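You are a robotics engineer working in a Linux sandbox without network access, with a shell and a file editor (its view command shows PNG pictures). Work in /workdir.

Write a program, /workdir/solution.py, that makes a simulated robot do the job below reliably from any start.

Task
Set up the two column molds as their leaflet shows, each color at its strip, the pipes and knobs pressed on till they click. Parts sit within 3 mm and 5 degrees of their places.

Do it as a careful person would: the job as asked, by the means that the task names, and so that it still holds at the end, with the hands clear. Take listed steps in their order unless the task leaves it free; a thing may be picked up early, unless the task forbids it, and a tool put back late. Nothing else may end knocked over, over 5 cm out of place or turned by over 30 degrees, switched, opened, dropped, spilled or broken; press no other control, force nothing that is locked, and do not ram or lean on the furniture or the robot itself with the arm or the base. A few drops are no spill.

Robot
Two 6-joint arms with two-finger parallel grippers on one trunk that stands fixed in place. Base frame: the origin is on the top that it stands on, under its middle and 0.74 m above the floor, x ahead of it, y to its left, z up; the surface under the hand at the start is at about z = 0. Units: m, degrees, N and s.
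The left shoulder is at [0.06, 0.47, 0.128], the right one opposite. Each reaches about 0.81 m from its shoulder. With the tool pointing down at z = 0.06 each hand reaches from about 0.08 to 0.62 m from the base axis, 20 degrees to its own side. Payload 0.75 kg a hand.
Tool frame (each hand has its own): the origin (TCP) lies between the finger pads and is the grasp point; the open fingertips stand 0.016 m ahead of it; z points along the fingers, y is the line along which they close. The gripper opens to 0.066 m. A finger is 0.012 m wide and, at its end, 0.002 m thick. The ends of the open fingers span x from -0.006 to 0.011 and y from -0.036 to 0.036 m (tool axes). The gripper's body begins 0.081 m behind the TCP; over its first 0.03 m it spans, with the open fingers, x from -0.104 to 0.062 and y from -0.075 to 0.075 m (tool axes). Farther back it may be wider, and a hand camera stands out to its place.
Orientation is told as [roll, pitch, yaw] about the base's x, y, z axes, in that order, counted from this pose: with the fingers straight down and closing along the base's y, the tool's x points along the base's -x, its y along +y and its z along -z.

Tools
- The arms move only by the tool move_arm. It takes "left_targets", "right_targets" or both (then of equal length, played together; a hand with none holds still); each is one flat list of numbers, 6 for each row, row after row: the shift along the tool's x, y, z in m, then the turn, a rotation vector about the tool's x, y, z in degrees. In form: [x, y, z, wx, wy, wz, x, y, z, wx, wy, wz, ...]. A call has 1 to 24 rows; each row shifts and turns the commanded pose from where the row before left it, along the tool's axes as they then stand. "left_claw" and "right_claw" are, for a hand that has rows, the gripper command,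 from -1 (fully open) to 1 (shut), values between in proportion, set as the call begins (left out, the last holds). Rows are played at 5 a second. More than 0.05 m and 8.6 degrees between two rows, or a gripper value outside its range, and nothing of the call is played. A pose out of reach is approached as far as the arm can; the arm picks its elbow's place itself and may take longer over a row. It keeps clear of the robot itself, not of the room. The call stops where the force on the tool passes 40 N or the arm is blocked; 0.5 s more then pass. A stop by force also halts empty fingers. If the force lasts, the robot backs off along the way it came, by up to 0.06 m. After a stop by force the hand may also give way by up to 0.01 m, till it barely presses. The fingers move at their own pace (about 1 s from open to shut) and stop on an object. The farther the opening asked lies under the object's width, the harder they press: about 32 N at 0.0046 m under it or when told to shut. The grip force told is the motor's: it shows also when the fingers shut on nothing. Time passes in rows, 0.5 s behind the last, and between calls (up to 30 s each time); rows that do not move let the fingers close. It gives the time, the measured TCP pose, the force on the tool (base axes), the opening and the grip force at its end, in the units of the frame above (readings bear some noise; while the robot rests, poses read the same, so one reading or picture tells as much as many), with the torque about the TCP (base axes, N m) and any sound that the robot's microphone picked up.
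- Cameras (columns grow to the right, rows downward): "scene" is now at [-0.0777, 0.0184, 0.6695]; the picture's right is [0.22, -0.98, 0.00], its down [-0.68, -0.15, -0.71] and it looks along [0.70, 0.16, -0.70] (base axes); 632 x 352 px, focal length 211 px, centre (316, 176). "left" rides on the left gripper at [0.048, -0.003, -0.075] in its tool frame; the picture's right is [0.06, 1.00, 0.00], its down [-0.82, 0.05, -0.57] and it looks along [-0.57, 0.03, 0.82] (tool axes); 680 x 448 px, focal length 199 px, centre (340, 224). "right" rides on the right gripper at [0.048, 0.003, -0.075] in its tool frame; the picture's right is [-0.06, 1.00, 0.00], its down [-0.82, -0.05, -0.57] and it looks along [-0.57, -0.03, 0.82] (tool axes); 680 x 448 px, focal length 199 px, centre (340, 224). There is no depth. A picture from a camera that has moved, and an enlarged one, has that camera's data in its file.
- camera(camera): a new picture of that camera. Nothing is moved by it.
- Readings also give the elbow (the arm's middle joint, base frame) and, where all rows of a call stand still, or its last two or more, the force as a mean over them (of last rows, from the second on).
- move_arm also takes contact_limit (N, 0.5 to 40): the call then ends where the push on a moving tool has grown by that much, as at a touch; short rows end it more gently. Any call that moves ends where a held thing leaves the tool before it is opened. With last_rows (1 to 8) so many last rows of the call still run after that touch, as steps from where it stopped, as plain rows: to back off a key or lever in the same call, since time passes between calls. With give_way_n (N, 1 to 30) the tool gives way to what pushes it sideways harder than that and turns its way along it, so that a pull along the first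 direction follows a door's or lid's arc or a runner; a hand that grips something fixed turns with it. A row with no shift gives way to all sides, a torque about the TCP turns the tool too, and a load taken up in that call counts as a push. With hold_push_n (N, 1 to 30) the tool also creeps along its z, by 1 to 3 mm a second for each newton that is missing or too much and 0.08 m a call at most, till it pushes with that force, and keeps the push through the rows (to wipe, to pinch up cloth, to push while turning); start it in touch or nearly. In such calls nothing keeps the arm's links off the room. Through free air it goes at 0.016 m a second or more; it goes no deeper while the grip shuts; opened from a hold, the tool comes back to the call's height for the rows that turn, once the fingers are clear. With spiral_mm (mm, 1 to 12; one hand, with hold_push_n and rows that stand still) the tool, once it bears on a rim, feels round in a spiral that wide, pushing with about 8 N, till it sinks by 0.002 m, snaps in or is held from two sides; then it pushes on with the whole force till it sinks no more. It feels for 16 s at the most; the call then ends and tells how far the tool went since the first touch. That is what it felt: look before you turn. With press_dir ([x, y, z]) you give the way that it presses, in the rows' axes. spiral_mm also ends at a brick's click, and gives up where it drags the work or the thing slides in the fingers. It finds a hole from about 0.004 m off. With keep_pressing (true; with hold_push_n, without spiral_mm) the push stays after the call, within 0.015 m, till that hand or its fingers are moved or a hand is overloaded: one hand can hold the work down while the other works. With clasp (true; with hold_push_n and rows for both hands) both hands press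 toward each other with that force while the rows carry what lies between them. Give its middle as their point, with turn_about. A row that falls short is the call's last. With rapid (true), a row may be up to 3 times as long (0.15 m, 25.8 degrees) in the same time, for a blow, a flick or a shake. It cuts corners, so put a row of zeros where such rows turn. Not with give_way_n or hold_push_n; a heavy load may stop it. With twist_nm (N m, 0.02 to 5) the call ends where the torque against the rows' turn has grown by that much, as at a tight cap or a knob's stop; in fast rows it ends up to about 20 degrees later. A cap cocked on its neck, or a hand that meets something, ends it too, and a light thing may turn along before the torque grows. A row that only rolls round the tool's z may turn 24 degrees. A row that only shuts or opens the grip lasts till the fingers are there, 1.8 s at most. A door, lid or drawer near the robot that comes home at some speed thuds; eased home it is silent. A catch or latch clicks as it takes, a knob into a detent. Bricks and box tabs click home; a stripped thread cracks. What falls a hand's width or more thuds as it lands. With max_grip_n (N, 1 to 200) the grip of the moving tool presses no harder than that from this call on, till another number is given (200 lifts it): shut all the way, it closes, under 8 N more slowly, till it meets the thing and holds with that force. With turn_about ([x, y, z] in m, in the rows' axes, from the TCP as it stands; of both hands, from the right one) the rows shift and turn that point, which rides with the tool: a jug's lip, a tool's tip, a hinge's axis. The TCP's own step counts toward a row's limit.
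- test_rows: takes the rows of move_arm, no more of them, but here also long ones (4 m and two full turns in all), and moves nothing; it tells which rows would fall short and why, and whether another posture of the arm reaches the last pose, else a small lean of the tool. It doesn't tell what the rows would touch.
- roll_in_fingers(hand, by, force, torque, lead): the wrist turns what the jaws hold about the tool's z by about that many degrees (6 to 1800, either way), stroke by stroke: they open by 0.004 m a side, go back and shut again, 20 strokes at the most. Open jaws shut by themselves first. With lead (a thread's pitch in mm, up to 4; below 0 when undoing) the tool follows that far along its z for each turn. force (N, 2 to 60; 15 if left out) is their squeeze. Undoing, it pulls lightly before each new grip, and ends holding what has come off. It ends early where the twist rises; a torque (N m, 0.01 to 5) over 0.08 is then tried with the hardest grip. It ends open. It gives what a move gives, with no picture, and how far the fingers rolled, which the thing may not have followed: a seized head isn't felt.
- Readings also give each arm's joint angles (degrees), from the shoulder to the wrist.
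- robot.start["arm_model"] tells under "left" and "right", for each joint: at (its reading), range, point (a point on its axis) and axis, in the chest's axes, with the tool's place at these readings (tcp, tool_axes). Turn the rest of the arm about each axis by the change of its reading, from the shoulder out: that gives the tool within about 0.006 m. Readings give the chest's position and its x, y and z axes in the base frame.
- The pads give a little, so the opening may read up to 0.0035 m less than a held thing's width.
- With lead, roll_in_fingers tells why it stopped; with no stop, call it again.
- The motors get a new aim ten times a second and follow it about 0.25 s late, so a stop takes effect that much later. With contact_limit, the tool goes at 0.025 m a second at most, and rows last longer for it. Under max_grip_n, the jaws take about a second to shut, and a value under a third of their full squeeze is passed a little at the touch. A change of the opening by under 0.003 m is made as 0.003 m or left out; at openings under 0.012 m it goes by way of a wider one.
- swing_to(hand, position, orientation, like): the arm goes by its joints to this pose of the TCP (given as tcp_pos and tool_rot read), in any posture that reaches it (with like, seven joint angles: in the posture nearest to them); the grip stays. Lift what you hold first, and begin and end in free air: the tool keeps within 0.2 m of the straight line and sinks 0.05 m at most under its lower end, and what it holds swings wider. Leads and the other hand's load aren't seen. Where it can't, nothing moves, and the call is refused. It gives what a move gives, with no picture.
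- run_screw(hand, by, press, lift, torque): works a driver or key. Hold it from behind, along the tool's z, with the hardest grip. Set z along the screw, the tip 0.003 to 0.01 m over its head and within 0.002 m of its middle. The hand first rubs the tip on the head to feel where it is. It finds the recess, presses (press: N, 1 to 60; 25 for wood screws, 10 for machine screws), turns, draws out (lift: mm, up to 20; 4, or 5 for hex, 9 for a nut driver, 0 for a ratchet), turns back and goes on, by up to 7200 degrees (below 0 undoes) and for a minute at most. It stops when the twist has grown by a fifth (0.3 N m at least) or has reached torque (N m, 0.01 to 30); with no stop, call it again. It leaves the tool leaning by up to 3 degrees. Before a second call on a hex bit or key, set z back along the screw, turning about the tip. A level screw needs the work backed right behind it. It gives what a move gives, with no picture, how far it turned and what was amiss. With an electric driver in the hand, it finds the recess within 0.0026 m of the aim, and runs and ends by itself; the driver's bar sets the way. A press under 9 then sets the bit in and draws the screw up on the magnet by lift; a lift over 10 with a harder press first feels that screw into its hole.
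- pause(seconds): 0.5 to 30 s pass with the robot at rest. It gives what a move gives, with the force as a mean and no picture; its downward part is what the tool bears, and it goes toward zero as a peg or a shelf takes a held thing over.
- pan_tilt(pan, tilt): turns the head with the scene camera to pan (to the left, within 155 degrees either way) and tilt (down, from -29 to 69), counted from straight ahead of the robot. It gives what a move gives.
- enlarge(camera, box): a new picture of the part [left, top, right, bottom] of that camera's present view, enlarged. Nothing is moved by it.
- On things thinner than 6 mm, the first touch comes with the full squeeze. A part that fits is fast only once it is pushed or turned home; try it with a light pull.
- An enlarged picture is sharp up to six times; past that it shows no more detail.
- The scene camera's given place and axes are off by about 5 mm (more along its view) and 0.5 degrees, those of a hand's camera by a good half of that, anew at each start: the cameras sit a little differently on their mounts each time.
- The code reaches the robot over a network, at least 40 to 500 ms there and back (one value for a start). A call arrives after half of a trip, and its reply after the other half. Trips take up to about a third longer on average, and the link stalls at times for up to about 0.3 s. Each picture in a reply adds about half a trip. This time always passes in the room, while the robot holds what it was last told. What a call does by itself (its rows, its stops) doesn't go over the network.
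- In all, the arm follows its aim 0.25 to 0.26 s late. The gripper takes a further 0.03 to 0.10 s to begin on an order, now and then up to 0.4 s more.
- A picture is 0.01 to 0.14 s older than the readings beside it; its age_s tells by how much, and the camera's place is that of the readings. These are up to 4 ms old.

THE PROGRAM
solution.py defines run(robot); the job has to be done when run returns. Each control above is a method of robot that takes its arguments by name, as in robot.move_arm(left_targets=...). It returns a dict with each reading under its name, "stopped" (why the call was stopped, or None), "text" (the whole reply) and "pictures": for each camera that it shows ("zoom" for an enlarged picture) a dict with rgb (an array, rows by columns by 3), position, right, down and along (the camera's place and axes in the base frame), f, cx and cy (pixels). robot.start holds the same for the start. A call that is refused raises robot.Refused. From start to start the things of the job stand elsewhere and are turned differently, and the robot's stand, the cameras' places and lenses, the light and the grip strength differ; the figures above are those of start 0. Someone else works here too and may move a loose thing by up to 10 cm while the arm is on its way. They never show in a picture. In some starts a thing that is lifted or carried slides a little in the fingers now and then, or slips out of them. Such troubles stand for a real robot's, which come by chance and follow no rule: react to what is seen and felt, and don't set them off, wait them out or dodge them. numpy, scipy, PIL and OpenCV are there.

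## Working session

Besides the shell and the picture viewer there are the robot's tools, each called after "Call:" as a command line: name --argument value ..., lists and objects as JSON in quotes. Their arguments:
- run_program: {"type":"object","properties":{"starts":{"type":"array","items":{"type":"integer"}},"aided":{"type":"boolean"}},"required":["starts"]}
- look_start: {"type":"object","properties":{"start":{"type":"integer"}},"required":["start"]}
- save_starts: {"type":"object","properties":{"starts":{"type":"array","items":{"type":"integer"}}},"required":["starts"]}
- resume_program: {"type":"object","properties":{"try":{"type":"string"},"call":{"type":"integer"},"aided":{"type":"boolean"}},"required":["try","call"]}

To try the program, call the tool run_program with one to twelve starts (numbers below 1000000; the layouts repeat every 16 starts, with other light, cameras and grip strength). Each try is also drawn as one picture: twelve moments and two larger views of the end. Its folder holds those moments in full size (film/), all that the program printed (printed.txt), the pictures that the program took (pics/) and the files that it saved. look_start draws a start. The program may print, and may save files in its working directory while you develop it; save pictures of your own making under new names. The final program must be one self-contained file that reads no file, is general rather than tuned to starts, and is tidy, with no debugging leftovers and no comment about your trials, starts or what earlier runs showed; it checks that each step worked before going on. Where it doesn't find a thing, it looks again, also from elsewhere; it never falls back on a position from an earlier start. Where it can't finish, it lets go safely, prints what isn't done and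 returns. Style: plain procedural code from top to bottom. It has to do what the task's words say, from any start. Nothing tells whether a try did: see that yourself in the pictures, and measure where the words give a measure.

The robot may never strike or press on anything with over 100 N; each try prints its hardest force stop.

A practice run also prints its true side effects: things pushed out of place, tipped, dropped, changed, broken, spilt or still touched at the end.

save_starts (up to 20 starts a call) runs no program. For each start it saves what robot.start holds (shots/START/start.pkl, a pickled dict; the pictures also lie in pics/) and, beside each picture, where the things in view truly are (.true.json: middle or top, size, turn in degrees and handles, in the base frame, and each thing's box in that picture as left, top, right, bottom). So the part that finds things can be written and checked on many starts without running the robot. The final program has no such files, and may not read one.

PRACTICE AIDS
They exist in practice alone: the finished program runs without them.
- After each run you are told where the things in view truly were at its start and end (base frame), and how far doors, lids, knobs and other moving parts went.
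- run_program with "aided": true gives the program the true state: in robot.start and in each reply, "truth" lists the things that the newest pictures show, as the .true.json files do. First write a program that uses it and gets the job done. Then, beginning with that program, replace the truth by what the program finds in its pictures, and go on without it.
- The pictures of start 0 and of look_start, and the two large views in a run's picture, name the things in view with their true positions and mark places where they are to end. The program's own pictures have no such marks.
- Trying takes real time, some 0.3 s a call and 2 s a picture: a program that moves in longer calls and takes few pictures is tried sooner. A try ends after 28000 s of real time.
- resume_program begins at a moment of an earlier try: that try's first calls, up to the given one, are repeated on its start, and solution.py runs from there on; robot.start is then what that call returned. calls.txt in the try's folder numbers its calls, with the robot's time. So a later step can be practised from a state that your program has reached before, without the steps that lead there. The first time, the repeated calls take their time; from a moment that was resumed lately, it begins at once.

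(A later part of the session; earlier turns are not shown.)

View /workdir/tmp/m.png

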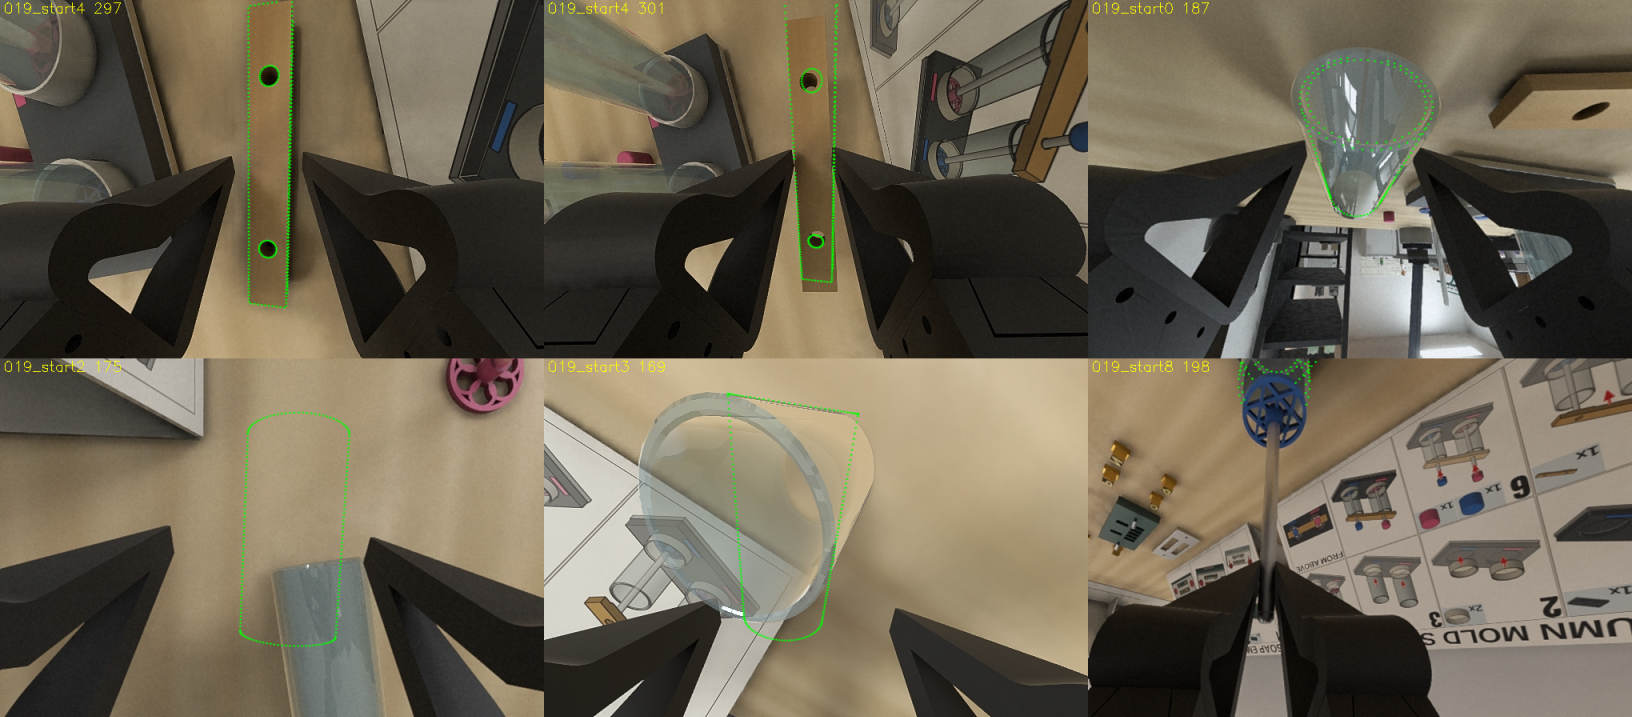

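```bash
cd /workdir && wc -l src/*.py && cat src/p1_head.py src/p2*.py
```

```text
  150 src/p1_head.py
  147 src/p2_arm.py
  285 src/p3_edges.py
  180 src/p4_find.py
  227 src/p5_plan.py
  281 src/p6_look.py
  315 src/p7_handle.py
   80 src/p8_job.py
 1665 total
"""Sets up the two column molds in the leaflet's order: cups, pipes, screens, guide bar, knobs.

Parts are found by colour in the head camera and measured by fitting their edges. The stand is the
reference that all three cameras and both arms are calibrated against. Units: m, rad, N.
"""
import re
from functools import lru_cache, partial
from itertools import compress, product
from types import SimpleNamespace as Record

import cv2
import numpy as np
from scipy import ndimage
from scipy.optimize import least_squares
from scipy.spatial import ConvexHull
from scipy.spatial.transform import Rotation

DEG = np.pi / 180
UP = np.array([0.0, 0.0, 1.0])

# The kit. A part's frame has z up, as assembled, and its origin in the middle of its foot.
STAND_HALF_WIDTH, STAND_HALF_LENGTH, STAND_HEIGHT = 0.042, 0.089, 0.022
SEAT_OFFSET, RECESS_RADIUS, RECESS_DEPTH = 0.046, 0.0289, 0.01
STRIP_NEAR, STRIP_FAR, STRIP_HALF_LENGTH = -0.0402, -0.0318, 0.0182
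CUP_RADIUS, CUP_BORE, CUP_HEIGHT, CUP_CHAMFER, CUP_FLOOR = 0.028, 0.0253, 0.024, 0.0012, 0.006
PIPE_RADIUS, PIPE_BORE, PIPE_LENGTH, PIPE_CHAMFER = 0.025, 0.0224, 0.1, 0.0002
DISC_RADIUS, DISC_HEIGHT = 0.0212, 0.0035
ROD_RADIUS, ROD_LENGTH, ROD_TIP_RADIUS, ROD_TAPER = 0.004, 0.142, 0.0025, 0.002
BAR_HALF_WIDTH, BAR_HALF_LENGTH, BAR_HEIGHT, BAR_LUG, HOLE_RADIUS = 0.011, 0.08, 0.015, 0.004, 0.00495
KNOB_RADIUS, KNOB_HEIGHT, KNOB_ROUNDING, KNOB_BORE_DEPTH = 0.011, 0.02, 0.002, 0.012

# The arms.
SHOULDER = np.array([0.06, 0.47, 0.128])
UPPER_ARM, FOREARM, HAND_LENGTH = np.array([0.05955, 0.0, 0.3]), 0.3, 0.1998
FLANGE_TO_TOOL = np.array([[0.0, 0.0, 1.0], [0.0, 1.0, 0.0], [-1.0, 0.0, 0.0]])
TOOL_DOWN = np.diag([-1.0, 1.0, -1.0])
JOINT_LOW = np.array([-100, -26, 24, -100, 15, -170]) * DEG
JOINT_HIGH = np.array([100, 66, 165, 100, 121, 170]) * DEG
PARKED = np.array([0, -15, 85, 0, 90, 0]) * DEG
STIFFNESS = np.array([60.0, 230.0, 235.0, 60.0, 150.0, 30.0])
SAG_PER_LEVER = np.array([0, 2.6, 1.3, 4.5, 1.7, 0]) * DEG
JOINT_PLAY = np.array([0.16, 0.6, 0.3, 0.12, 0.15, 0.14]) * DEG
FULL_OPENING = 0.066

# Corners of a finger in tool axes, y counted outward from the opening: four at the tip, four at the root.
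FINGER = np.array([[-0.0019, 0.0, 0.0147], [0.0079, 0.0, 0.0147], [-0.0019, 0.0015, 0.0147], [0.0079, 0.0015, 0.0147],
                   [-0.024, 0.0061, -0.046], [0.02, 0.0061, -0.046], [-0.02, 0.0285, -0.046], [0.0199, 0.0285, -0.046]])
FINGER_CARRIAGE = ([-0.025, 0.0, -0.08], [0.024, 0.029, -0.042])
FINGER_RAIL = ([-0.038, -0.075, -0.1], [0.03, 0.075, -0.078])

# The other bulk of a hand, as boxes in tool axes: motor, depth camera, hand camera.
HAND_BOXES = (([-0.04, -0.022, -0.135], [0.02, 0.022, -0.1]), ([-0.112, -0.021, -0.137], [-0.06, 0.021, -0.095]),
              ([0.03, -0.014, -0.1], [0.062, 0.014, -0.07]))

# The table is mapped on this grid. Things on it that are no part of the kit count as this high.
GRID_STEP = 0.004
GRID_X, GRID_Y = np.arange(-0.1, 0.8, GRID_STEP), np.arange(-0.6, 0.76, GRID_STEP)
TABLE = np.stack(np.broadcast_arrays(GRID_X[:, None], GRID_Y, 0.0), -1)
CLUTTER_HEIGHT, LEAFLET_HEIGHT, LEAFLET_SLOPE = 0.04, 0.27, np.tan(19 * DEG)

# How each kind is held: the width between the fingers, the spare room on each side when they open, the height
# of the pinch on the part and its depth in the tool, the squeeze, the tool's best tilt from the part's axis,
# and the share of its edges that have to show before the fingers close.
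HOLDS = {
    "cup": Record(width=0.056, spare=0.005, height=0.018, depth=0.01, force=12, tilt=0, support=0.7),
    "pipe": Record(width=0.05, spare=0.008, height=0.058, depth=0.007, force=30, tilt=45, support=0.5),
    "screen": Record(width=0.008, spare=0.011, height=0.124, depth=0.007, force=20, tilt=0, support=0.7),
    "bar": Record(width=0.022, spare=0.008, height=0.0105, depth=0.01, force=20, tilt=0, support=0.75),
    "knob": Record(width=0.022, spare=0.008, height=0.012, depth=0.009, force=30, tilt=0, support=0.7),
}
PINCH_X, HOVER = 0.002, 0.06

# Where each kind ends: the height of its foot, the kind that takes it, how far above that it is first looked at,
# its slant as it enters, and whether it is pressed on till it clicks.
CUP_FOOT = STAND_HEIGHT - RECESS_DEPTH
PIPE_FOOT = CUP_FOOT + CUP_FLOOR
SEATS = {
    "cup": Record(height=CUP_FOOT, onto="stand", staging=0.025, slant=5 * DEG, clicks=False),
    "pipe": Record(height=PIPE_FOOT, onto="cup", staging=0.025, slant=0, clicks=True),
    "screen": Record(height=PIPE_FOOT, onto="pipe", staging=0.02, slant=0, clicks=False),
    "bar": Record(height=PIPE_FOOT + PIPE_LENGTH - BAR_LUG, onto="screen", staging=0.04, slant=0, clicks=False),
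    "knob": Record(height=PIPE_FOOT + ROD_LENGTH - KNOB_BORE_DEPTH, onto="screen", staging=0.04, slant=0, clicks=True),
}
PRESS_FORCES = (5, 10, 15, 20, 25, 30)
PARTS = [("screen", "pink"), ("screen", "blue"), ("knob", "pink"), ("knob", "blue"), ("bar", "tan"),
         ("pipe", "grey"), ("pipe", "grey"), ("cup", "grey"), ("cup", "grey")]
STEPS = [(kind, colour) for kind in SEATS for colour in ([None] if kind == "bar" else ["blue", "pink"])]
ATTEMPTS = 10
HEAD_DIRECTIONS = ((12, 58), (28, 52), (-5, 52))

world = Record()


class Trouble(Exception):
    """A step did not work."""


# ---------------------------------------------------------------- poses


def spin(axis, angle):
    """Rotation matrices about the x (0), y (1) or z (2) axis."""
    angle = np.asarray(angle, float)
    i, j = (axis + 1) % 3, (axis + 2) % 3
    R = np.zeros(angle.shape + (3, 3))
    R[..., axis, axis] = 1
    R[..., i, i] = R[..., j, j] = np.cos(angle)
    R[..., j, i] = np.sin(angle)
    R[..., i, j] = -np.sin(angle)
    return R


def pose(position=(0, 0, 0), R=np.eye(3)):
    position = np.asarray(position, float)
    T = np.zeros(np.broadcast_shapes(position.shape[:-1], R.shape[:-2]) + (4, 4))
    T[..., :3, :3], T[..., :3, 3], T[..., 3, 3] = R, position, 1
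    return T


def inverse(T):
    return np.linalg.inv(T)


def carry(T, points):
    return np.asarray(points) @ np.swapaxes(T[..., :3, :3], -1, -2) + (T[..., None, :3, 3] if T.ndim > 2 else T[:3, 3])


def shifted(T, shift):
    return pose(T[..., :3, 3] + shift, T[..., :3, :3])


def nudged(T, twist):
    """The pose turned about its origin by twist[:3] and shifted by twist[3:]."""
    return pose(T[:3, 3] + twist[3:], Rotation.from_rotvec(twist[:3]).as_matrix() @ T[:3, :3])


def twist_between(start, end):
    return np.r_[Rotation.from_matrix(end[:3, :3] @ start[:3, :3].T).as_rotvec(), end[:3, 3] - start[:3, 3]]


def length(vectors):
    return np.linalg.norm(vectors, axis=-1)


def unit(vectors):
    return vectors / (length(vectors)[..., None] + 1e-12)


def lean(T):
    return np.arccos(np.clip(T[2, 2], -1, 1))


# ---------------------------------------------------------------- arm kinematics


def chain(arm, q):
    """Tool pose, points on the six joint axes and their directions, for joint angles as read."""
    q = np.asarray(q)
    turret = spin(2, arm.sign * q[..., 0])
    upper = turret @ spin(1, q[..., 1])
    fore = upper @ spin(1, q[..., 2] - np.pi / 2)
    rolled = fore @ spin(0, arm.sign * q[..., 3])
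    flange = rolled @ spin(1, q[..., 4]) @ spin(0, arm.sign * q[..., 5])
    elbow = arm.shoulder + upper @ UPPER_ARM
    wrist = elbow + FOREARM * fore[..., 0]
    shoulder = np.broadcast_to(arm.shoulder, elbow.shape)
    points = [shoulder, shoulder, elbow, wrist, wrist, wrist]
    axes = [arm.sign * turret[..., 2], turret[..., 1], turret[..., 1],
            arm.sign * fore[..., 0], rolled[..., 1], arm.sign * flange[..., 0]]
    return pose(wrist + HAND_LENGTH * flange[..., 0], flange @ FLANGE_TO_TOOL), np.array(points), np.array(axes)


def tool_pose(arm, q=None):
    """Where the tool truly is, as far as the calibration knows."""
    return arm.correction @ chain(arm, (arm.q if q is None else q) + arm.offsets)[0]


def joints_for(arm, T):
    """Joint angles that truly bring the tool to the poses T; NaN where they are out of reach."""
    T = inverse(arm.correction) @ T
    wrist = T[..., :3, 3] - HAND_LENGTH * T[..., :3, 2] - arm.shoulder
    heading, radius, height = np.arctan2(wrist[..., 1], wrist[..., 0]), length(wrist[..., :2]), wrist[..., 2]
    reach, upper = length(wrist), length(UPPER_ARM)
    rise = np.arctan2(height, radius) + np.arccos(np.clip((upper**2 + reach**2 - FOREARM**2) / (2 * upper * reach), -1, 1))
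    slope = np.arctan2(height - upper * np.sin(rise), radius - upper * np.cos(rise))
    shoulder = np.arctan2(UPPER_ARM[2], UPPER_ARM[0]) - rise
    M = np.swapaxes(spin(2, heading) @ spin(1, -slope), -1, -2) @ T[..., :3, :3] @ FLANGE_TO_TOOL.T
    q = np.stack([arm.sign * heading, shoulder, np.pi / 2 - shoulder - slope,
                  arm.sign * np.arctan2(M[..., 1, 0], -M[..., 2, 0]), np.arccos(np.clip(M[..., 0, 0], -1, 1)),
                  arm.sign * np.arctan2(M[..., 0, 1], M[..., 0, 2])], -1) - arm.offsets
    reached = (reach < upper + FOREARM - 0.003) & np.all((q > JOINT_LOW - 2 * DEG) & (q < JOINT_HIGH + 2 * DEG), -1)
    return np.where(reached[..., None], q, np.nan)


def jacobian(arm, q, point):
    """Turn of the tool and shift of a point that rides with it, for a turn of each joint."""
    _, points, axes = chain(arm, q)
    return np.c_[axes, np.cross(axes, point - points)].T


def read_joints(arm, reply):
    """The joint angles, refined with the finer readings of the tool's pose and the elbow."""
    q = np.delete(np.array(reply[arm.side + "_joint angles"], float), 2) * DEG
    turn = Rotation.from_euler("xyz", reply[arm.side + "_tool_rot"], degrees=True).as_matrix()
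    T, points, _ = chain(arm, q)
    miss = twist_between(T, pose(reply[arm.side + "_tcp_pos"], turn @ TOOL_DOWN))
    at_elbow = jacobian(arm, q, points[2])[3:] * [1, 1, 0, 0, 0, 0]
    weights = np.r_[np.ones(9), np.full(6, 6.0)]
    A = np.vstack([np.eye(6), jacobian(arm, q, T[:3, 3]), at_elbow])
    b = np.r_[np.zeros(6), miss, reply[arm.side + "_elbow"] - points[2]]
    return q + np.linalg.lstsq(A * weights[:, None], b * weights, rcond=None)[0]


def new_arm(side, start):
    sign = -1 if side == "left" else 1
    arm = Record(side=side, sign=sign, shoulder=SHOULDER * [1, -sign, 1], offsets=np.zeros(6), mounting=pose(), correction=pose(),
                 sag=np.zeros(6), play=JOINT_PLAY, opening=start[side + "_grip_width"], held=None, sightings=[], lens_doubt=0.003)
    arm.q = read_joints(arm, start)
    arm.aim = arm.q + 0.8 * lag_at(arm, arm.q)[0]
    arm.lens = inverse(tool_pose(arm)) @ camera_pose(start["pictures"][side])
    return arm


# ---------------------------------------------------------------- arm motion


def rows_along(arm, aims, pace):
    """Rows for move_arm that take the commanded joint angles through the given ones."""
    rows, last = [], arm.aim
    for aim in aims:
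        count = 1
        while True:
            poses = chain(arm, np.linspace(last, aim, count + 1))[0]
            steps = inverse(poses[:-1]) @ poses[1:]
            turns = Rotation.from_matrix(steps[:, :3, :3]).as_rotvec(degrees=True)
            excess = max(length(steps[:, :3, 3]).max() / pace, length(turns).max() / min(8, 250 * pace))
            if excess <= 1:
                break
            count = int(count * excess) + 1
        rows += np.c_[steps[:, :3, 3], turns].tolist()
        last = aim
    return rows


def drive(arm, aims, pace=0.04, touching=False, **options):
    """Commands the joints through aims, at most pace metres a row. Tells whether that ran unstopped."""
    rows, before, stopped = rows_along(arm, aims, pace), arm.q, None
    while rows and not stopped:
        batch, rows = rows[:24], rows[24:]
        reply = world.robot.move_arm(**{arm.side + "_targets": [x for row in batch for x in row]}, **options)
        stopped = reply["stopped"]
        heard(reply)  #D
        world.clicked = world.clicked or bool(re.search("heard:.*(snap|click)", reply["text"]))
    arm.q, arm.opening = read_joints(arm, reply), reply[arm.side + "_grip_width"]
    arm.force = np.array(reply[arm.side + "_ft_force"])  #D
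    trace(arm, before, arm.aim, aims[-1], touching, stopped)  #D
    last_step = aims[-1] - [arm.aim, *aims][-2]
    arm.aim = arm.q.copy() if stopped else aims[-1]
    if not stopped and not touching:
        learn_lag(arm, arm.q - before, last_step)
    if arm.held is not None and not holds(arm, arm.held):
        arm.held.T, arm.held.fell, arm.held = None, True, None
        raise Trouble("it slipped out of the fingers")
    return not stopped


def holds(arm, part):
    return abs(arm.opening - HOLDS[part.kind].width) < 0.0045


def lag_at(arm, q):
    """How far the joints trail their command at q: by the sag under the hand's weight, and by the play of their friction."""
    T, points, _ = chain(arm, q)
    lever = jacobian(arm, q, (points[3] + T[:3, 3]) / 2)[5]
    return arm.sag + SAG_PER_LEVER * lever, arm.play * [1, max(-lever[1], 0.15) / 0.4, 1, 1, 1, 1]


def learn_lag(arm, moved, last_step):
    """Corrects sag and play by how far the joints trail their command after a move through free air."""
    sag, play = lag_at(arm, arm.q)
    excess = arm.aim - arm.q - sag
    way = np.where(np.abs(moved) > 0.1 * DEG, np.sign(moved), np.sign(excess) * (np.abs(excess) > play))
    way *= way * last_step >= [0, 1e-6, 0, 0, 0, 0]
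    surprise = np.clip(excess - way * play, -DEG, DEG) * np.abs(way)
    arm.sag = arm.sag + surprise * np.where(np.abs(moved) > 3 * DEG, 0.2, 0.3)
    arm.play = np.clip(arm.play + 0.06 * way * surprise, 0.5 * JOINT_PLAY, 2 * JOINT_PLAY)


def aim_for(arm, q, last=None):
    """The command that brings the joints from last to q in spite of their sag and friction."""
    step, (sag, play) = q - (arm.q if last is None else last), lag_at(arm, q)
    return q + sag + play * np.where(np.abs(step) > 0.02 * DEG, np.sign(step), 0)


def set_grip(arm, opening, force=200):
    claw = float(np.clip(1 - 2 * opening / FULL_OPENING, -1, 1))
    drive(arm, [arm.aim], touching=True, max_grip_n=force, **{arm.side + "_claw": claw})
```

```bash
cd /workdir && cat src/p3*.py src/p4*.py
```

```text
# ---------------------------------------------------------------- shapes


def new_body(kind, T, colour=None, opening=0.0):
    return Record(kind=kind, T=T, colour=colour, opening=opening, placed=False, fell=False, refuted=[])


def line(start, end, step):
    """Points along a straight edge, each followed by the edge's direction."""
    start, end = np.array(start, float), np.array(end, float)
    count = int(np.clip(length(end - start) / step, 2, 100))
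    return np.c_[start + np.outer((np.arange(count) + 0.5) / count, end - start), np.tile(unit(end - start), (count, 1))]


def ring(radius, z, step, y=0.0):
    a = np.linspace(0, 2 * np.pi, int(np.clip(2 * np.pi * radius / step, 16, 160)), endpoint=False)
    return np.c_[radius * np.cos(a), y + radius * np.sin(a), z + 0 * a, -np.sin(a), np.cos(a), 0 * a]


def rectangle(x0, x1, y0, y1, z, step):
    corners = [(x0, y0, z), (x1, y0, z), (x1, y1, z), (x0, y1, z)]
    return np.vstack([line(corners[i - 1], corners[i], step) for i in range(4)])


def flanks(radius, z0, z1, eye, step):
    """The two sides of a cylinder as seen from eye."""
    distance = length(eye[:2])
    if distance < 1.05 * radius:
        return np.zeros((0, 6))
    angles = np.arctan2(eye[1], eye[0]) + np.array([1, -1]) * np.arccos(radius / distance)
    return np.vstack([line([x, y, z0], [x, y, z1], step) for x, y in radius * np.c_[np.cos(angles), np.sin(angles)]])


def rounded_end(radius, top, rounding, eye, step):
    """The outline of a cylinder's rounded upper edge as seen from eye."""
    edge = ring(radius - rounding, top - rounding, step)
    outward, sight = unit(edge[:, :3] * [1, 1, 0]), unit(eye - edge[:, :3])
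    normal = unit(outward * sight[:, 2:] - UP * (outward * sight).sum(1, keepdims=True))
    edge[:, :3] += rounding * normal
    return edge[(normal[:, 2] > 0) & (sight[:, 2] > 0)]


def box_corners(low, high):
    return np.array(list(product(*zip(low, high))))


def on_both_fingers(points, opening):
    return [(points + [0, opening / 2, 0]) * [1, side, 1] for side in (-1, 1)]


def outline(body, eye, step):
    """The edges of a body that may show from eye, in the body's frame."""
    if body.kind == "stand":
        edges = [rectangle(-STAND_HALF_WIDTH, STAND_HALF_WIDTH, -STAND_HALF_LENGTH, STAND_HALF_LENGTH, STAND_HEIGHT, step)]
        for y in (-SEAT_OFFSET, SEAT_OFFSET):
            edges.append(rectangle(STRIP_NEAR, STRIP_FAR, y - STRIP_HALF_LENGTH, y + STRIP_HALF_LENGTH, STAND_HEIGHT, step))
            if not any(part.placed and length(part.T[:2, 3] - carry(body.T, [0, y, 0])[:2]) < 0.01 for part in world.parts):
                edges.append(ring(RECESS_RADIUS, STAND_HEIGHT, step, y))
    elif body.kind == "cup":
        edges = [ring(CUP_RADIUS, CUP_HEIGHT, step), ring(CUP_BORE, CUP_HEIGHT - CUP_CHAMFER, step), ring(CUP_RADIUS, 0, step),
                 flanks(CUP_RADIUS, 0, CUP_HEIGHT, eye, step)]
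    elif body.kind == "pipe":
        edges = [flanks(PIPE_RADIUS, 0, PIPE_LENGTH, eye, step)]
        for z, outward in ((0, -1), (PIPE_LENGTH, 1)):
            rim = ring(PIPE_RADIUS, z - outward * PIPE_CHAMFER, step)
            facing = (eye[2] - z) * outward > 0
            edges += [rim, ring(PIPE_BORE, z, step)] if facing else [rim[rim[:, :2] @ eye[:2] > PIPE_RADIUS**2]]
    elif body.kind == "screen":
        bare = PIPE_LENGTH if body.placed else 0.014
        edges = [flanks(ROD_RADIUS, bare, ROD_LENGTH - ROD_TAPER, eye, step * (1 if body.placed else 2)), ring(ROD_TIP_RADIUS, ROD_LENGTH, step / 2)]
        if not body.placed:
            edges.append(ring(DISC_RADIUS, 0, step))
            edges[-1][(edges[-1][:, :2] @ eye[:2] < DISC_RADIUS**2) == (eye[2] > 0), 2] = DISC_HEIGHT
    elif body.kind == "bar":
        edges = [rectangle(-BAR_HALF_WIDTH, BAR_HALF_WIDTH, -BAR_HALF_LENGTH, BAR_HALF_LENGTH, z, step) for z in (BAR_LUG, BAR_HEIGHT)]
        edges += [ring(HOLE_RADIUS, BAR_HEIGHT, step / 2, y) for y in (-SEAT_OFFSET, SEAT_OFFSET)]
    elif body.kind == "knob":
        edges = [ring(KNOB_RADIUS, 0, step), ring(ROD_RADIUS, 0, step), flanks(KNOB_RADIUS, 0, KNOB_HEIGHT - KNOB_ROUNDING, eye, step),
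                 rounded_end(KNOB_RADIUS, KNOB_HEIGHT, KNOB_ROUNDING, eye, step)]
    else:
        edges = [line(corner[a], corner[a] + share * (corner[b] - corner[a]), step)
                 for corner in on_both_fingers(FINGER, body.opening) for a, b, share in ((0, 1, 1), (0, 4, 0.7), (3, 7, 0.55))]
    return np.vstack(edges)


@lru_cache(maxsize=64)
def opaque_parts(kind, opening):
    """What of a body blocks the view: convex solids as planes, and tubes as (bore, radius, foot, top)."""
    spare = box_corners([-0.001, 0, 0], [0.001, 0.001, 0.001])
    solids, tubes = {
        "stand": ([box_corners([-STAND_HALF_WIDTH, -STAND_HALF_LENGTH, 0], [STAND_HALF_WIDTH, STAND_HALF_LENGTH, STAND_HEIGHT])], []),
        "cup": ([], [(CUP_BORE, CUP_RADIUS, 0, CUP_HEIGHT - CUP_CHAMFER / 2), (0, CUP_RADIUS, 0, CUP_FLOOR)]),
        "pipe": ([], []),
        "screen": ([], [(0, DISC_RADIUS, 0, DISC_HEIGHT), (0, ROD_RADIUS, 0, ROD_LENGTH - ROD_TAPER)]),
        "bar": ([box_corners([-BAR_HALF_WIDTH, -BAR_HALF_LENGTH, BAR_LUG], [BAR_HALF_WIDTH, BAR_HALF_LENGTH, BAR_HEIGHT])], []),
        "knob": ([], [(0, KNOB_RADIUS, 0, KNOB_HEIGHT - KNOB_ROUNDING)]),
        "fingers": ([*on_both_fingers((FINGER[:, None] + spare).reshape(-1, 3), opening),
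                     *on_both_fingers(box_corners(*FINGER_CARRIAGE), opening), box_corners(*FINGER_RAIL)], []),
    }[kind]
    return [np.unique(ConvexHull(corners).equations.round(6), axis=0) for corners in solids], tubes


def cylinder_span(starts, ways, radius):
    """From where to where rays run inside an endless cylinder about z."""
    a, b = (ways[:, :2] ** 2).sum(1) + 1e-12, (starts[:, :2] * ways[:, :2]).sum(1)
    half = np.sqrt(np.maximum(b * b - a * ((starts[:, :2] ** 2).sum(1) - radius**2), 0))
    return (-b - half) / a, (-b + half) / a


def hidden(points, eye, bodies):
    """Which points lie behind one of the bodies."""
    blocked, skin = np.zeros(len(points), bool), 0.00025
    for body in bodies:
        starts = carry(inverse(body.T), points)
        ways = carry(inverse(body.T), eye) - starts + 1e-9
        solids, tubes = opaque_parts(body.kind, round(body.opening, 4))
        for planes in solids:
            rate = ways @ planes[:, :3].T
            at = -(planes[:, 3] + skin + starts @ planes[:, :3].T) / rate
            blocked |= np.where(rate < 0, at, 0).max(1, initial=0) < np.where(rate > 0, at, 1).min(1, initial=1)
        for bore, radius, foot, top in tubes:
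            ends = np.sort([(foot + skin - starts[:, 2]) / ways[:, 2], (top - skin - starts[:, 2]) / ways[:, 2]], 0)
            enter, leave = cylinder_span(starts, ways, radius - skin)
            enter, leave = np.maximum(np.maximum(enter, ends[0]), 0), np.minimum(np.minimum(leave, ends[1]), 1)
            bore_enter, bore_leave = cylinder_span(starts, ways, bore + skin if bore else 0)
            blocked |= (leave > enter) & ~((bore_enter <= enter) & (bore_leave >= leave))
    return blocked


# ---------------------------------------------------------------- pictures and edge fitting


def camera_pose(picture):
    u, _, vt = np.linalg.svd(np.c_[picture["right"], picture["down"], picture["along"]])
    return pose(picture["position"], u @ vt)


def new_view(picture, T):
    """A picture as lightness, yellowness and redness, with its camera."""
    red, green, blue = np.moveaxis(np.log(picture["rgb"].astype(np.float32) + 10), 2, 0)
    return Record(T=T, f=picture["f"], centre=np.array([picture["cx"], picture["cy"]]), size=np.array(red.shape[::-1]),
                  tones=np.dstack([(red + green + blue) / 3, (red + green) / 2 - blue, red - green]), blurred={}, riders=[]
                  , rgb=picture["rgb"]  #D
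                  )


def project(view, points):
    seen = (np.asarray(points) - view.T[:3, 3]) @ view.T[:3, :3]
    return view.centre + view.f * seen[..., :2] / np.maximum(seen[..., 2:], 1e-4)


def in_frame(view, pixels):
    return np.all((pixels > 2) & (pixels < view.size - 2), -1)


def blurred(view, sigma):
    if sigma not in view.blurred:
        view.blurred[sigma] = cv2.GaussianBlur(view.tones, (0, 0), sigma)
    return view.blurred[sigma]


def blockers(view, bodies):
    """The bodies together with those that ride with the view's camera."""
    return list(bodies) + [Record(**{**vars(body), "T": view.T @ T}) for body, T in view.riders
                           if not any(body is other for other in bodies)]


def visible_edges(view, body, bodies):
    """Edge points of a body that show in the view: in the body's frame, as pixels, and their normals there."""
    eye = carry(inverse(body.T), view.T[:3, 3])
    edges = outline(body, eye, 4 * length(eye) / view.f)
    points = carry(body.T, edges[:, :3])
    pixels = project(view, points)
    shown = in_frame(view, pixels) & (points[:, 2] > -0.002)
    if body.kind != "fingers":
        shown[shown] = ~hidden(points[shown], view.T[:3, 3], blockers(view, bodies))
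    along = unit(project(view, points + 1e-4 * edges[:, 3:] @ body.T[:3, :3].T) - pixels)
    return edges[shown, :3], pixels[shown], along[shown, ::-1] * [1, -1]


def nearest_edges(view, pixels, normals, sigma):
    """How far along each normal the likeliest edge of the picture lies, and how clear it is."""
    blur, reach = 0.7 if sigma < 3 else 1.2, int(2.5 * sigma + 2)
    offsets = np.arange(-reach, reach + 0.1, 0.5)
    grid = (pixels[:, None] + offsets[:, None] * normals[:, None] - 0.5).astype(np.float32)
    tones = cv2.remap(blurred(view, blur), grid[..., 0], grid[..., 1], cv2.INTER_LINEAR, borderMode=cv2.BORDER_REPLICATE)
    slope = length((tones[:, 2:] - tones[:, :-2]) * [1, 1.3, 1.3]) * (blur + 0.7) * 2.5
    before, at, after = slope[:, :-2], slope[:, 1:-1], slope[:, 2:]
    score = ((at >= after) & (at > before)) * at / (at + 0.25) * np.exp(-0.5 * (offsets[2:-2] / sigma) ** 2)
    best, found = (np.arange(len(score)), score.argmax(1)), score.max(1) > 0
    fine = 0.25 * (before - after)[best] / np.minimum((before - 2 * at + after)[best], -1e-9)
    return (offsets[2:-2][best[1]] + fine) * found, np.clip((at[best] - 0.04) / 0.15, 0, 1) * found


def loose(thing, turn, shift, axes=np.eye(3)):
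    """Lets a body or camera move in a fit, by about these angles and distances along the axes."""
    frame = np.kron(np.eye(2), axes)
    spread = np.r_[np.broadcast_to(turn, 3), np.broadcast_to(shift, 3)]
    return Record(thing=thing, start=thing.T, weight=frame @ np.diag(1 / spread**2) @ frame.T)


def fit(views, bodies, free, others=(), sigmas=(4, 2.5, 1.5, 1, 1)):
    """Moves the free things until the bodies' edges lie on those of the pictures.

    Each body is told how many of its edge points showed and what share of them found an edge.
    Returns the information matrix of the free things' twists.
    """
    slots = {id(entry.thing): slice(6 * i, 6 * i + 6) for i, entry in enumerate(free)}
    for sigma in sigmas:
        matches = []
        for view in views:
            for body in bodies:
                points, pixels, normals = visible_edges(view, body, [*bodies, *others])
                if len(points) >= 5:
                    offsets, clarity = nearest_edges(view, pixels, normals, sigma)
                    matches.append(Record(view=view, body=body, points=points, normals=normals, clarity=clarity,
                                          pixels=pixels + offsets[:, None] * normals))
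        for tolerance in sigma * np.array([1, 0.6, 0.4]):
            A, b = np.zeros((6 * len(free), 6 * len(free))), np.zeros(6 * len(free))
            for entry in free:
                slot = slots[id(entry.thing)]
                A[slot, slot] += entry.weight
                b[slot] -= entry.weight @ twist_between(entry.start, entry.thing.T)
            for match in matches:
                view, points = match.view, carry(match.body.T, match.points)
                match.misses = ((match.pixels - project(view, points)) * match.normals).sum(1)
                seen = carry(inverse(view.T), points)
                gain = np.c_[match.normals, -(match.normals * seen[:, :2]).sum(1) / seen[:, 2]]
                gain = gain * (view.f / seen[:, 2:]) @ view.T[:3, :3].T
                J = np.zeros((len(points), len(b)))
                for thing, sign in ((match.body, 1), (view, -1)):
                    if id(thing) in slots:
                        J[:, slots[id(thing)]] = sign * np.c_[np.cross(points - thing.T[:3, 3], gain), gain]
                weights = match.clarity / (1 + (match.misses / tolerance) ** 2) / sigma**2
                A += J.T @ (J * weights[:, None])
                b += J.T @ (weights * match.misses)
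            step = np.linalg.solve(A, b)
            for entry in free:
                entry.thing.T = nudged(entry.thing.T, step[slots[id(entry.thing)]])
    for body in bodies:
        hits = [(np.abs(match.misses) < 1) & (match.clarity > 0.15) for match in matches if match.body is body]
        body.shown = sum(map(len, hits))
        body.support = np.concatenate(hits).mean() if hits else 0.0
    return A


def gradient_moments(view):
    if not hasattr(view, "moments"):
        dx, dy = (cv2.Sobel(blurred(view, 1.0), -1, *order) / 8 for order in ((1, 0), (0, 1)))
        view.moments = [moment.sum(2) for moment in (dx * dx, dx * dy, dy * dy)]
    return view.moments


def edge_likeness(xx, xy, yy, a, b):
    """From 0 to 1, how much these gradient moments look like an edge with the normal (a, b)."""
    return (a * a * xx + 2 * a * b * xy + b * b * yy) ** 2 / ((xx + yy + 0.0002) * (xx + yy + 1e-6))


def edge_scores(view, body, poses, others=()):
    """For each of many poses near the body's own, about how many of its edge points would lie on an edge."""
    points, _, normals = visible_edges(view, body, [body, *others])
    moments = sample(view, np.dstack(gradient_moments(view)), carry(poses, points))
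    return edge_likeness(*np.moveaxis(moments, -1, 0), *normals.T).sum(-1)


def best_shift(view, bodies, reach, others=()):
    """The shift in pixels that best lays the bodies' edges on the picture's, and how well it does."""
    moments = [np.pad(moment, reach) for moment in gradient_moments(view)]
    total, count = np.zeros((2 * reach + 1, 2 * reach + 1), np.float32), 20
    for body in bodies:
        _, pixels, normals = visible_edges(view, body, [*bodies, *others])
        count += len(pixels)
        for (u, v), normal in zip(pixels.astype(int), normals):
            total += edge_likeness(*(moment[v:v + len(total), u:u + len(total)] for moment in moments), *normal)
    _, best, _, place = cv2.minMaxLoc(cv2.GaussianBlur(total, (0, 0), 1))
    return (np.array(place) - reach) * (best > 0), best / count


def turn_view_onto(view, bodies, reach, others=()):
    """Turns the camera so that the bodies' edges come close to where the picture has them."""
    ray = np.r_[(project(view, bodies[0].T[:3, 3]) - view.centre) / view.f, 1]
    found = ray + np.r_[best_shift(view, bodies, reach, others)[0] / view.f, 0]
    view.T = nudged(view.T, np.r_[view.T[:3, :3] @ np.cross(unit(found), unit(ray)), 0, 0, 0])


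# ---------------------------------------------------------------- finding things


@lru_cache(maxsize=None)
def surface(kind):
    """Points on the outside of a body."""
    def rings(radius, heights):
        return np.vstack([ring(radius, z, 0.012)[:, :3] for z in heights])

    def slab(half_width, half_length, heights):
        return np.vstack([rectangle(-half_width, half_width, -half_length, half_length, z, 0.008)[:, :3] for z in heights])

    return {
        "stand": slab(STAND_HALF_WIDTH, STAND_HALF_LENGTH, (0, STAND_HEIGHT)),
        "cup": rings(CUP_RADIUS, (0, CUP_HEIGHT)),
        "pipe": rings(PIPE_RADIUS, np.linspace(0, PIPE_LENGTH, 5)),
        "screen": np.vstack([rings(DISC_RADIUS, (0, DISC_HEIGHT)), rings(ROD_RADIUS, np.linspace(0.02, ROD_LENGTH, 9))[::4]]),
        "bar": slab(BAR_HALF_WIDTH, BAR_HALF_LENGTH, (0, BAR_HEIGHT)),
        "knob": rings(KNOB_RADIUS, (0, KNOB_HEIGHT)),
    }[kind]


def middle_of(body):
    return carry(body.T, [0, 0, surface(body.kind)[:, 2].max() / 2])


def rest_poses(kind):
    """The ways a part can rest on the table, the usual one first, with its middle over the origin."""
    tips = {"stand": [0], "cup": [0, 180, 90], "pipe": [90, 0], "screen": [0, 97], "bar": [0, 180, 90], "knob": [0, 90, 180]}[kind]
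    poses = []
    for tip in tips:
        R = spin(1, tip * DEG)
        middle = middle_of(new_body(kind, pose(R=R)))
        poses.append(pose([-middle[0], -middle[1], -(surface(kind) @ R.T)[:, 2].min()], R))
    return poses


def looks_same_turned(kind, T):
    return kind not in ("stand", "bar") and abs(T[2, 2]) > 0.9


def colour_marks(kind, colour):
    """Groups of points of a body, each with the colour that shows there."""
    points = surface(kind)
    if kind == "stand":
        strips = [[(STRIP_NEAR + STRIP_FAR) / 2, side * SEAT_OFFSET + y, STAND_HEIGHT] for side in (-1, 1) for y in (-0.013, 0, 0.013)]
        return [("dark", points[points[:, 0] > -0.03][::3] * [0.85, 0.93, 1]), ("strip", np.array(strips))]
    if kind == "screen":
        return [(colour, np.vstack([ring(DISC_RADIUS - 0.002, 0.002, 1)[:, :3], ring(0.004, 0.006, 1)[::2, :3]]))]
    middle = points.mean(0)
    return [(colour, middle + (points - middle) * ([0.6, 0.95, 0.6] if kind == "bar" else [0.85, 0.85, 0.93]))]


def ramp(values, start, full):
    return np.clip((values - start) / (full - start), 0, 1)


def on_table(view, pixels, z=0.0):
    """Where the rays through these pixels meet a level plane."""
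    rays = np.concatenate([(pixels - view.centre) / view.f, np.ones(pixels.shape[:-1] + (1,))], -1) @ view.T[:3, :3].T
    return view.T[:3, 3] + rays * ((z - view.T[2, 3]) / np.minimum(rays[..., 2], -1e-3))[..., None]


def pixel_grid(view):
    return np.moveaxis(np.indices(view.size[::-1])[::-1], 0, -1) + 0.5


def colour_maps(view):
    """For each colour of the kit, how much each pixel has it, judged against the table's wood."""
    if not hasattr(view, "colours"):
        tones = blurred(view, 0.7)
        places = on_table(view, pixel_grid(view)[::4, ::4])
        near = (places[..., 0] > 0) & (places[..., 0] < 0.55) & (np.abs(places[..., 1] - 0.1) < 0.45)
        samples = tones[::4, ::4][near] if near.sum() > 300 else tones[::4, ::4].reshape(-1, 3)
        samples = samples[samples[:, 0] > np.percentile(samples[:, 0], 90) - 0.6]
        wood = np.median(samples[samples[:, 1] > np.percentile(samples[:, 1], 80) - 0.12], 0)
        light, yellow, red = np.moveaxis(tones - wood, 2, 0)
        view.colours = {
            "blue": ramp(yellow, -0.4, -0.55) * ramp(red, -0.15, -0.28),
            "pink": ramp(red, 0.12, 0.24) * ramp(yellow, 0.1, -0.02),
            "grey": ramp(yellow, -0.07, -0.13) * ramp(yellow, -0.6, -0.45) * ramp(red, 0.04, -0.01) * ramp(light, -0.75, -0.5),
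            "tan": ramp(yellow, 0.05, 0.12) * ramp(yellow, 0.55, 0.4) * ramp(red, 0.3, 0.22),
            "dark": ramp(light, -0.4, -0.65) * ramp(yellow, -0.08, -0.16),
            "wood": ramp(np.abs(yellow), 0.16, 0.1) * ramp(np.abs(red), 0.13, 0.08) * ramp(light, -0.8, -0.6),
        }
        view.colours["strip"] = np.maximum(view.colours["blue"], view.colours["pink"])
    return view.colours


def sample(view, image, points):
    """The image's values where these points show; zero outside of it."""
    pixels = project(view, points)
    u, v = np.moveaxis(np.clip(pixels, 0, view.size - 1).astype(int), -1, 0)
    values = image[v, u]
    values[~in_frame(view, pixels)] = 0
    return values


def colour_score(view, kind, colour, T, unclaimed=1):
    """How well the picture has a body's colours if the body is at these poses."""
    scores = [sample(view, colour_maps(view)[name] * unclaimed, carry(T, points)).mean(-1) for name, points in colour_marks(kind, colour)]
    return np.prod(scores, 0) ** (1 / len(scores))


def silhouettes(view, bodies, margin):
    """The pixels that the bodies cover, and those within margin pixels of them."""
    mask = np.zeros(view.size[::-1], np.uint8)
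    for body in bodies:
        points = surface(body.kind)
        pieces = [points[points[:, 2] < 0.01], points[points[:, 2] > 0.01]] if body.kind == "screen" else [points]
        for piece in pieces:
            pixels = np.clip(project(view, carry(body.T, piece)), -3000, 3000)
            cv2.fillConvexPoly(mask, cv2.convexHull(pixels.astype(np.int32)), 1)
    return cv2.dilate(mask, cv2.getStructuringElement(cv2.MORPH_ELLIPSE, (2 * margin + 1,) * 2)) > 0


def before_backdrop(points):
    """How far points lie in front of the leaflets, which lean back."""
    return np.interp(points[..., 1], GRID_Y, world.backdrop) + points[..., 2] * LEAFLET_SLOPE - points[..., 0]


def guesses(view, kind, colour, known):
    """Likely poses of a part on the table by its colours, the best first."""
    places = TABLE[(TABLE[..., 0] > 0.02) & (np.abs(TABLE[..., 1] - 0.1) < 0.48) & (before_backdrop(TABLE) > 0.008)]
    places = places[distance_to(places + 0.01 * UP, known) > 0.006]
    beyond = before_backdrop(on_table(view, pixel_grid(view))) < 0
    unclaimed = np.where(silhouettes(view, known, 1) | beyond, 0.4, 1).astype(np.float32)
    name, marks = colour_marks(kind, colour)[0]
    nearby = cv2.dilate(cv2.blur(colour_maps(view)[name] * unclaimed, (3, 3)), np.ones((5, 5)))
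    found = []
    for rank, rest in enumerate(rest_poses(kind)):
        turns = [0] if looks_same_turned(kind, rest) else np.arange(0, 360 if kind == "stand" else 180, 6) * DEG
        ranked = []
        for turn in turns:
            T = pose(R=spin(2, turn)) @ rest
            probes = carry(T, marks[::len(marks) // 7])
            likely = places[sample(view, nearby, places + probes.mean(0)) > 0.35]
            likely = likely[sample(view, nearby, likely[:, None] + probes).mean(1) > 0.45]
            poses = shifted(T, likely)
            ranked += zip(colour_score(view, kind, colour, poses, unclaimed) - 0.2 * (rank > 0), likely, poses)
        kept = []
        for score, place, T in sorted(ranked, key=lambda entry: -entry[0]):
            if score < 0.25 or len(kept) == 3:
                break
            if all(length(place - other) > 0.03 for other in kept):
                kept.append(place)
                found.append((score, T))
    return [T for _, T in sorted(found, key=lambda entry: -entry[0])]


def fit_on_table(view, body, others, reach, swing=0.0, give=1e-5):
    """Fits a body that rests within reach of its pose and is turned by up to swing.

    give is how far the camera's height may be off.
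    """
    start, pivot = body.T, carry(body.T, colour_marks(body.kind, body.colour)[0][1].mean(0))
    reach = int(reach * view.f / length(pivot - view.T[:3, 3])) + 1
    trials = []
    for turn in [0] if looks_same_turned(body.kind, start) else np.arange(-swing, swing + 0.001, 3 * DEG):
        body.T = pose(pivot, spin(2, turn)) @ shifted(start, -pivot)
        shift, score = best_shift(view, [body], reach, others)
        trials.append((score, shifted(body.T, on_table(view, project(view, pivot) + shift, pivot[2]) - pivot)))
    body.T = max(trials, key=lambda trial: trial[0])[1]
    fit([view], [body], [loose(body, [2 * give, 2 * give, 10 * DEG], [0.01, 0.01, give])], others)
    return body.support * min(1.0, colour_score(view, body.kind, body.colour, body.T) / 0.7) * min(1.0, body.shown / 25)


def map_surroundings(view, known):
    """Notes where the free table ends, at the leaflets and the wall, and what else lies on it."""
    wood = sample(view, colour_maps(view)["wood"], TABLE) > 0.5
    patches, _ = ndimage.label(ndimage.binary_opening(wood, np.ones((3, 3))))
    bare = np.isin(patches, np.flatnonzero(np.bincount(patches.ravel())[1:] > 300) + 1)
    ends = np.where(bare, TABLE[..., 0], -1).max(0)
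    world.backdrop = ndimage.grey_erosion(ndimage.grey_closing(ends, 41, mode="nearest"), 5)
    world.wall = np.median(np.where(bare, TABLE[..., 1], -1).max(1)[(GRID_X > 0.25) & (GRID_X < 0.55)])
    unexplained = sample(view, ~silhouettes(view, known, int(view.f / 60)), TABLE) & (before_backdrop(TABLE) > 0.01)
    clutter = ndimage.binary_opening(~wood & unexplained, np.ones((2, 2)))
    world.clutter = ndimage.distance_transform_edt(~clutter) * GRID_STEP
```

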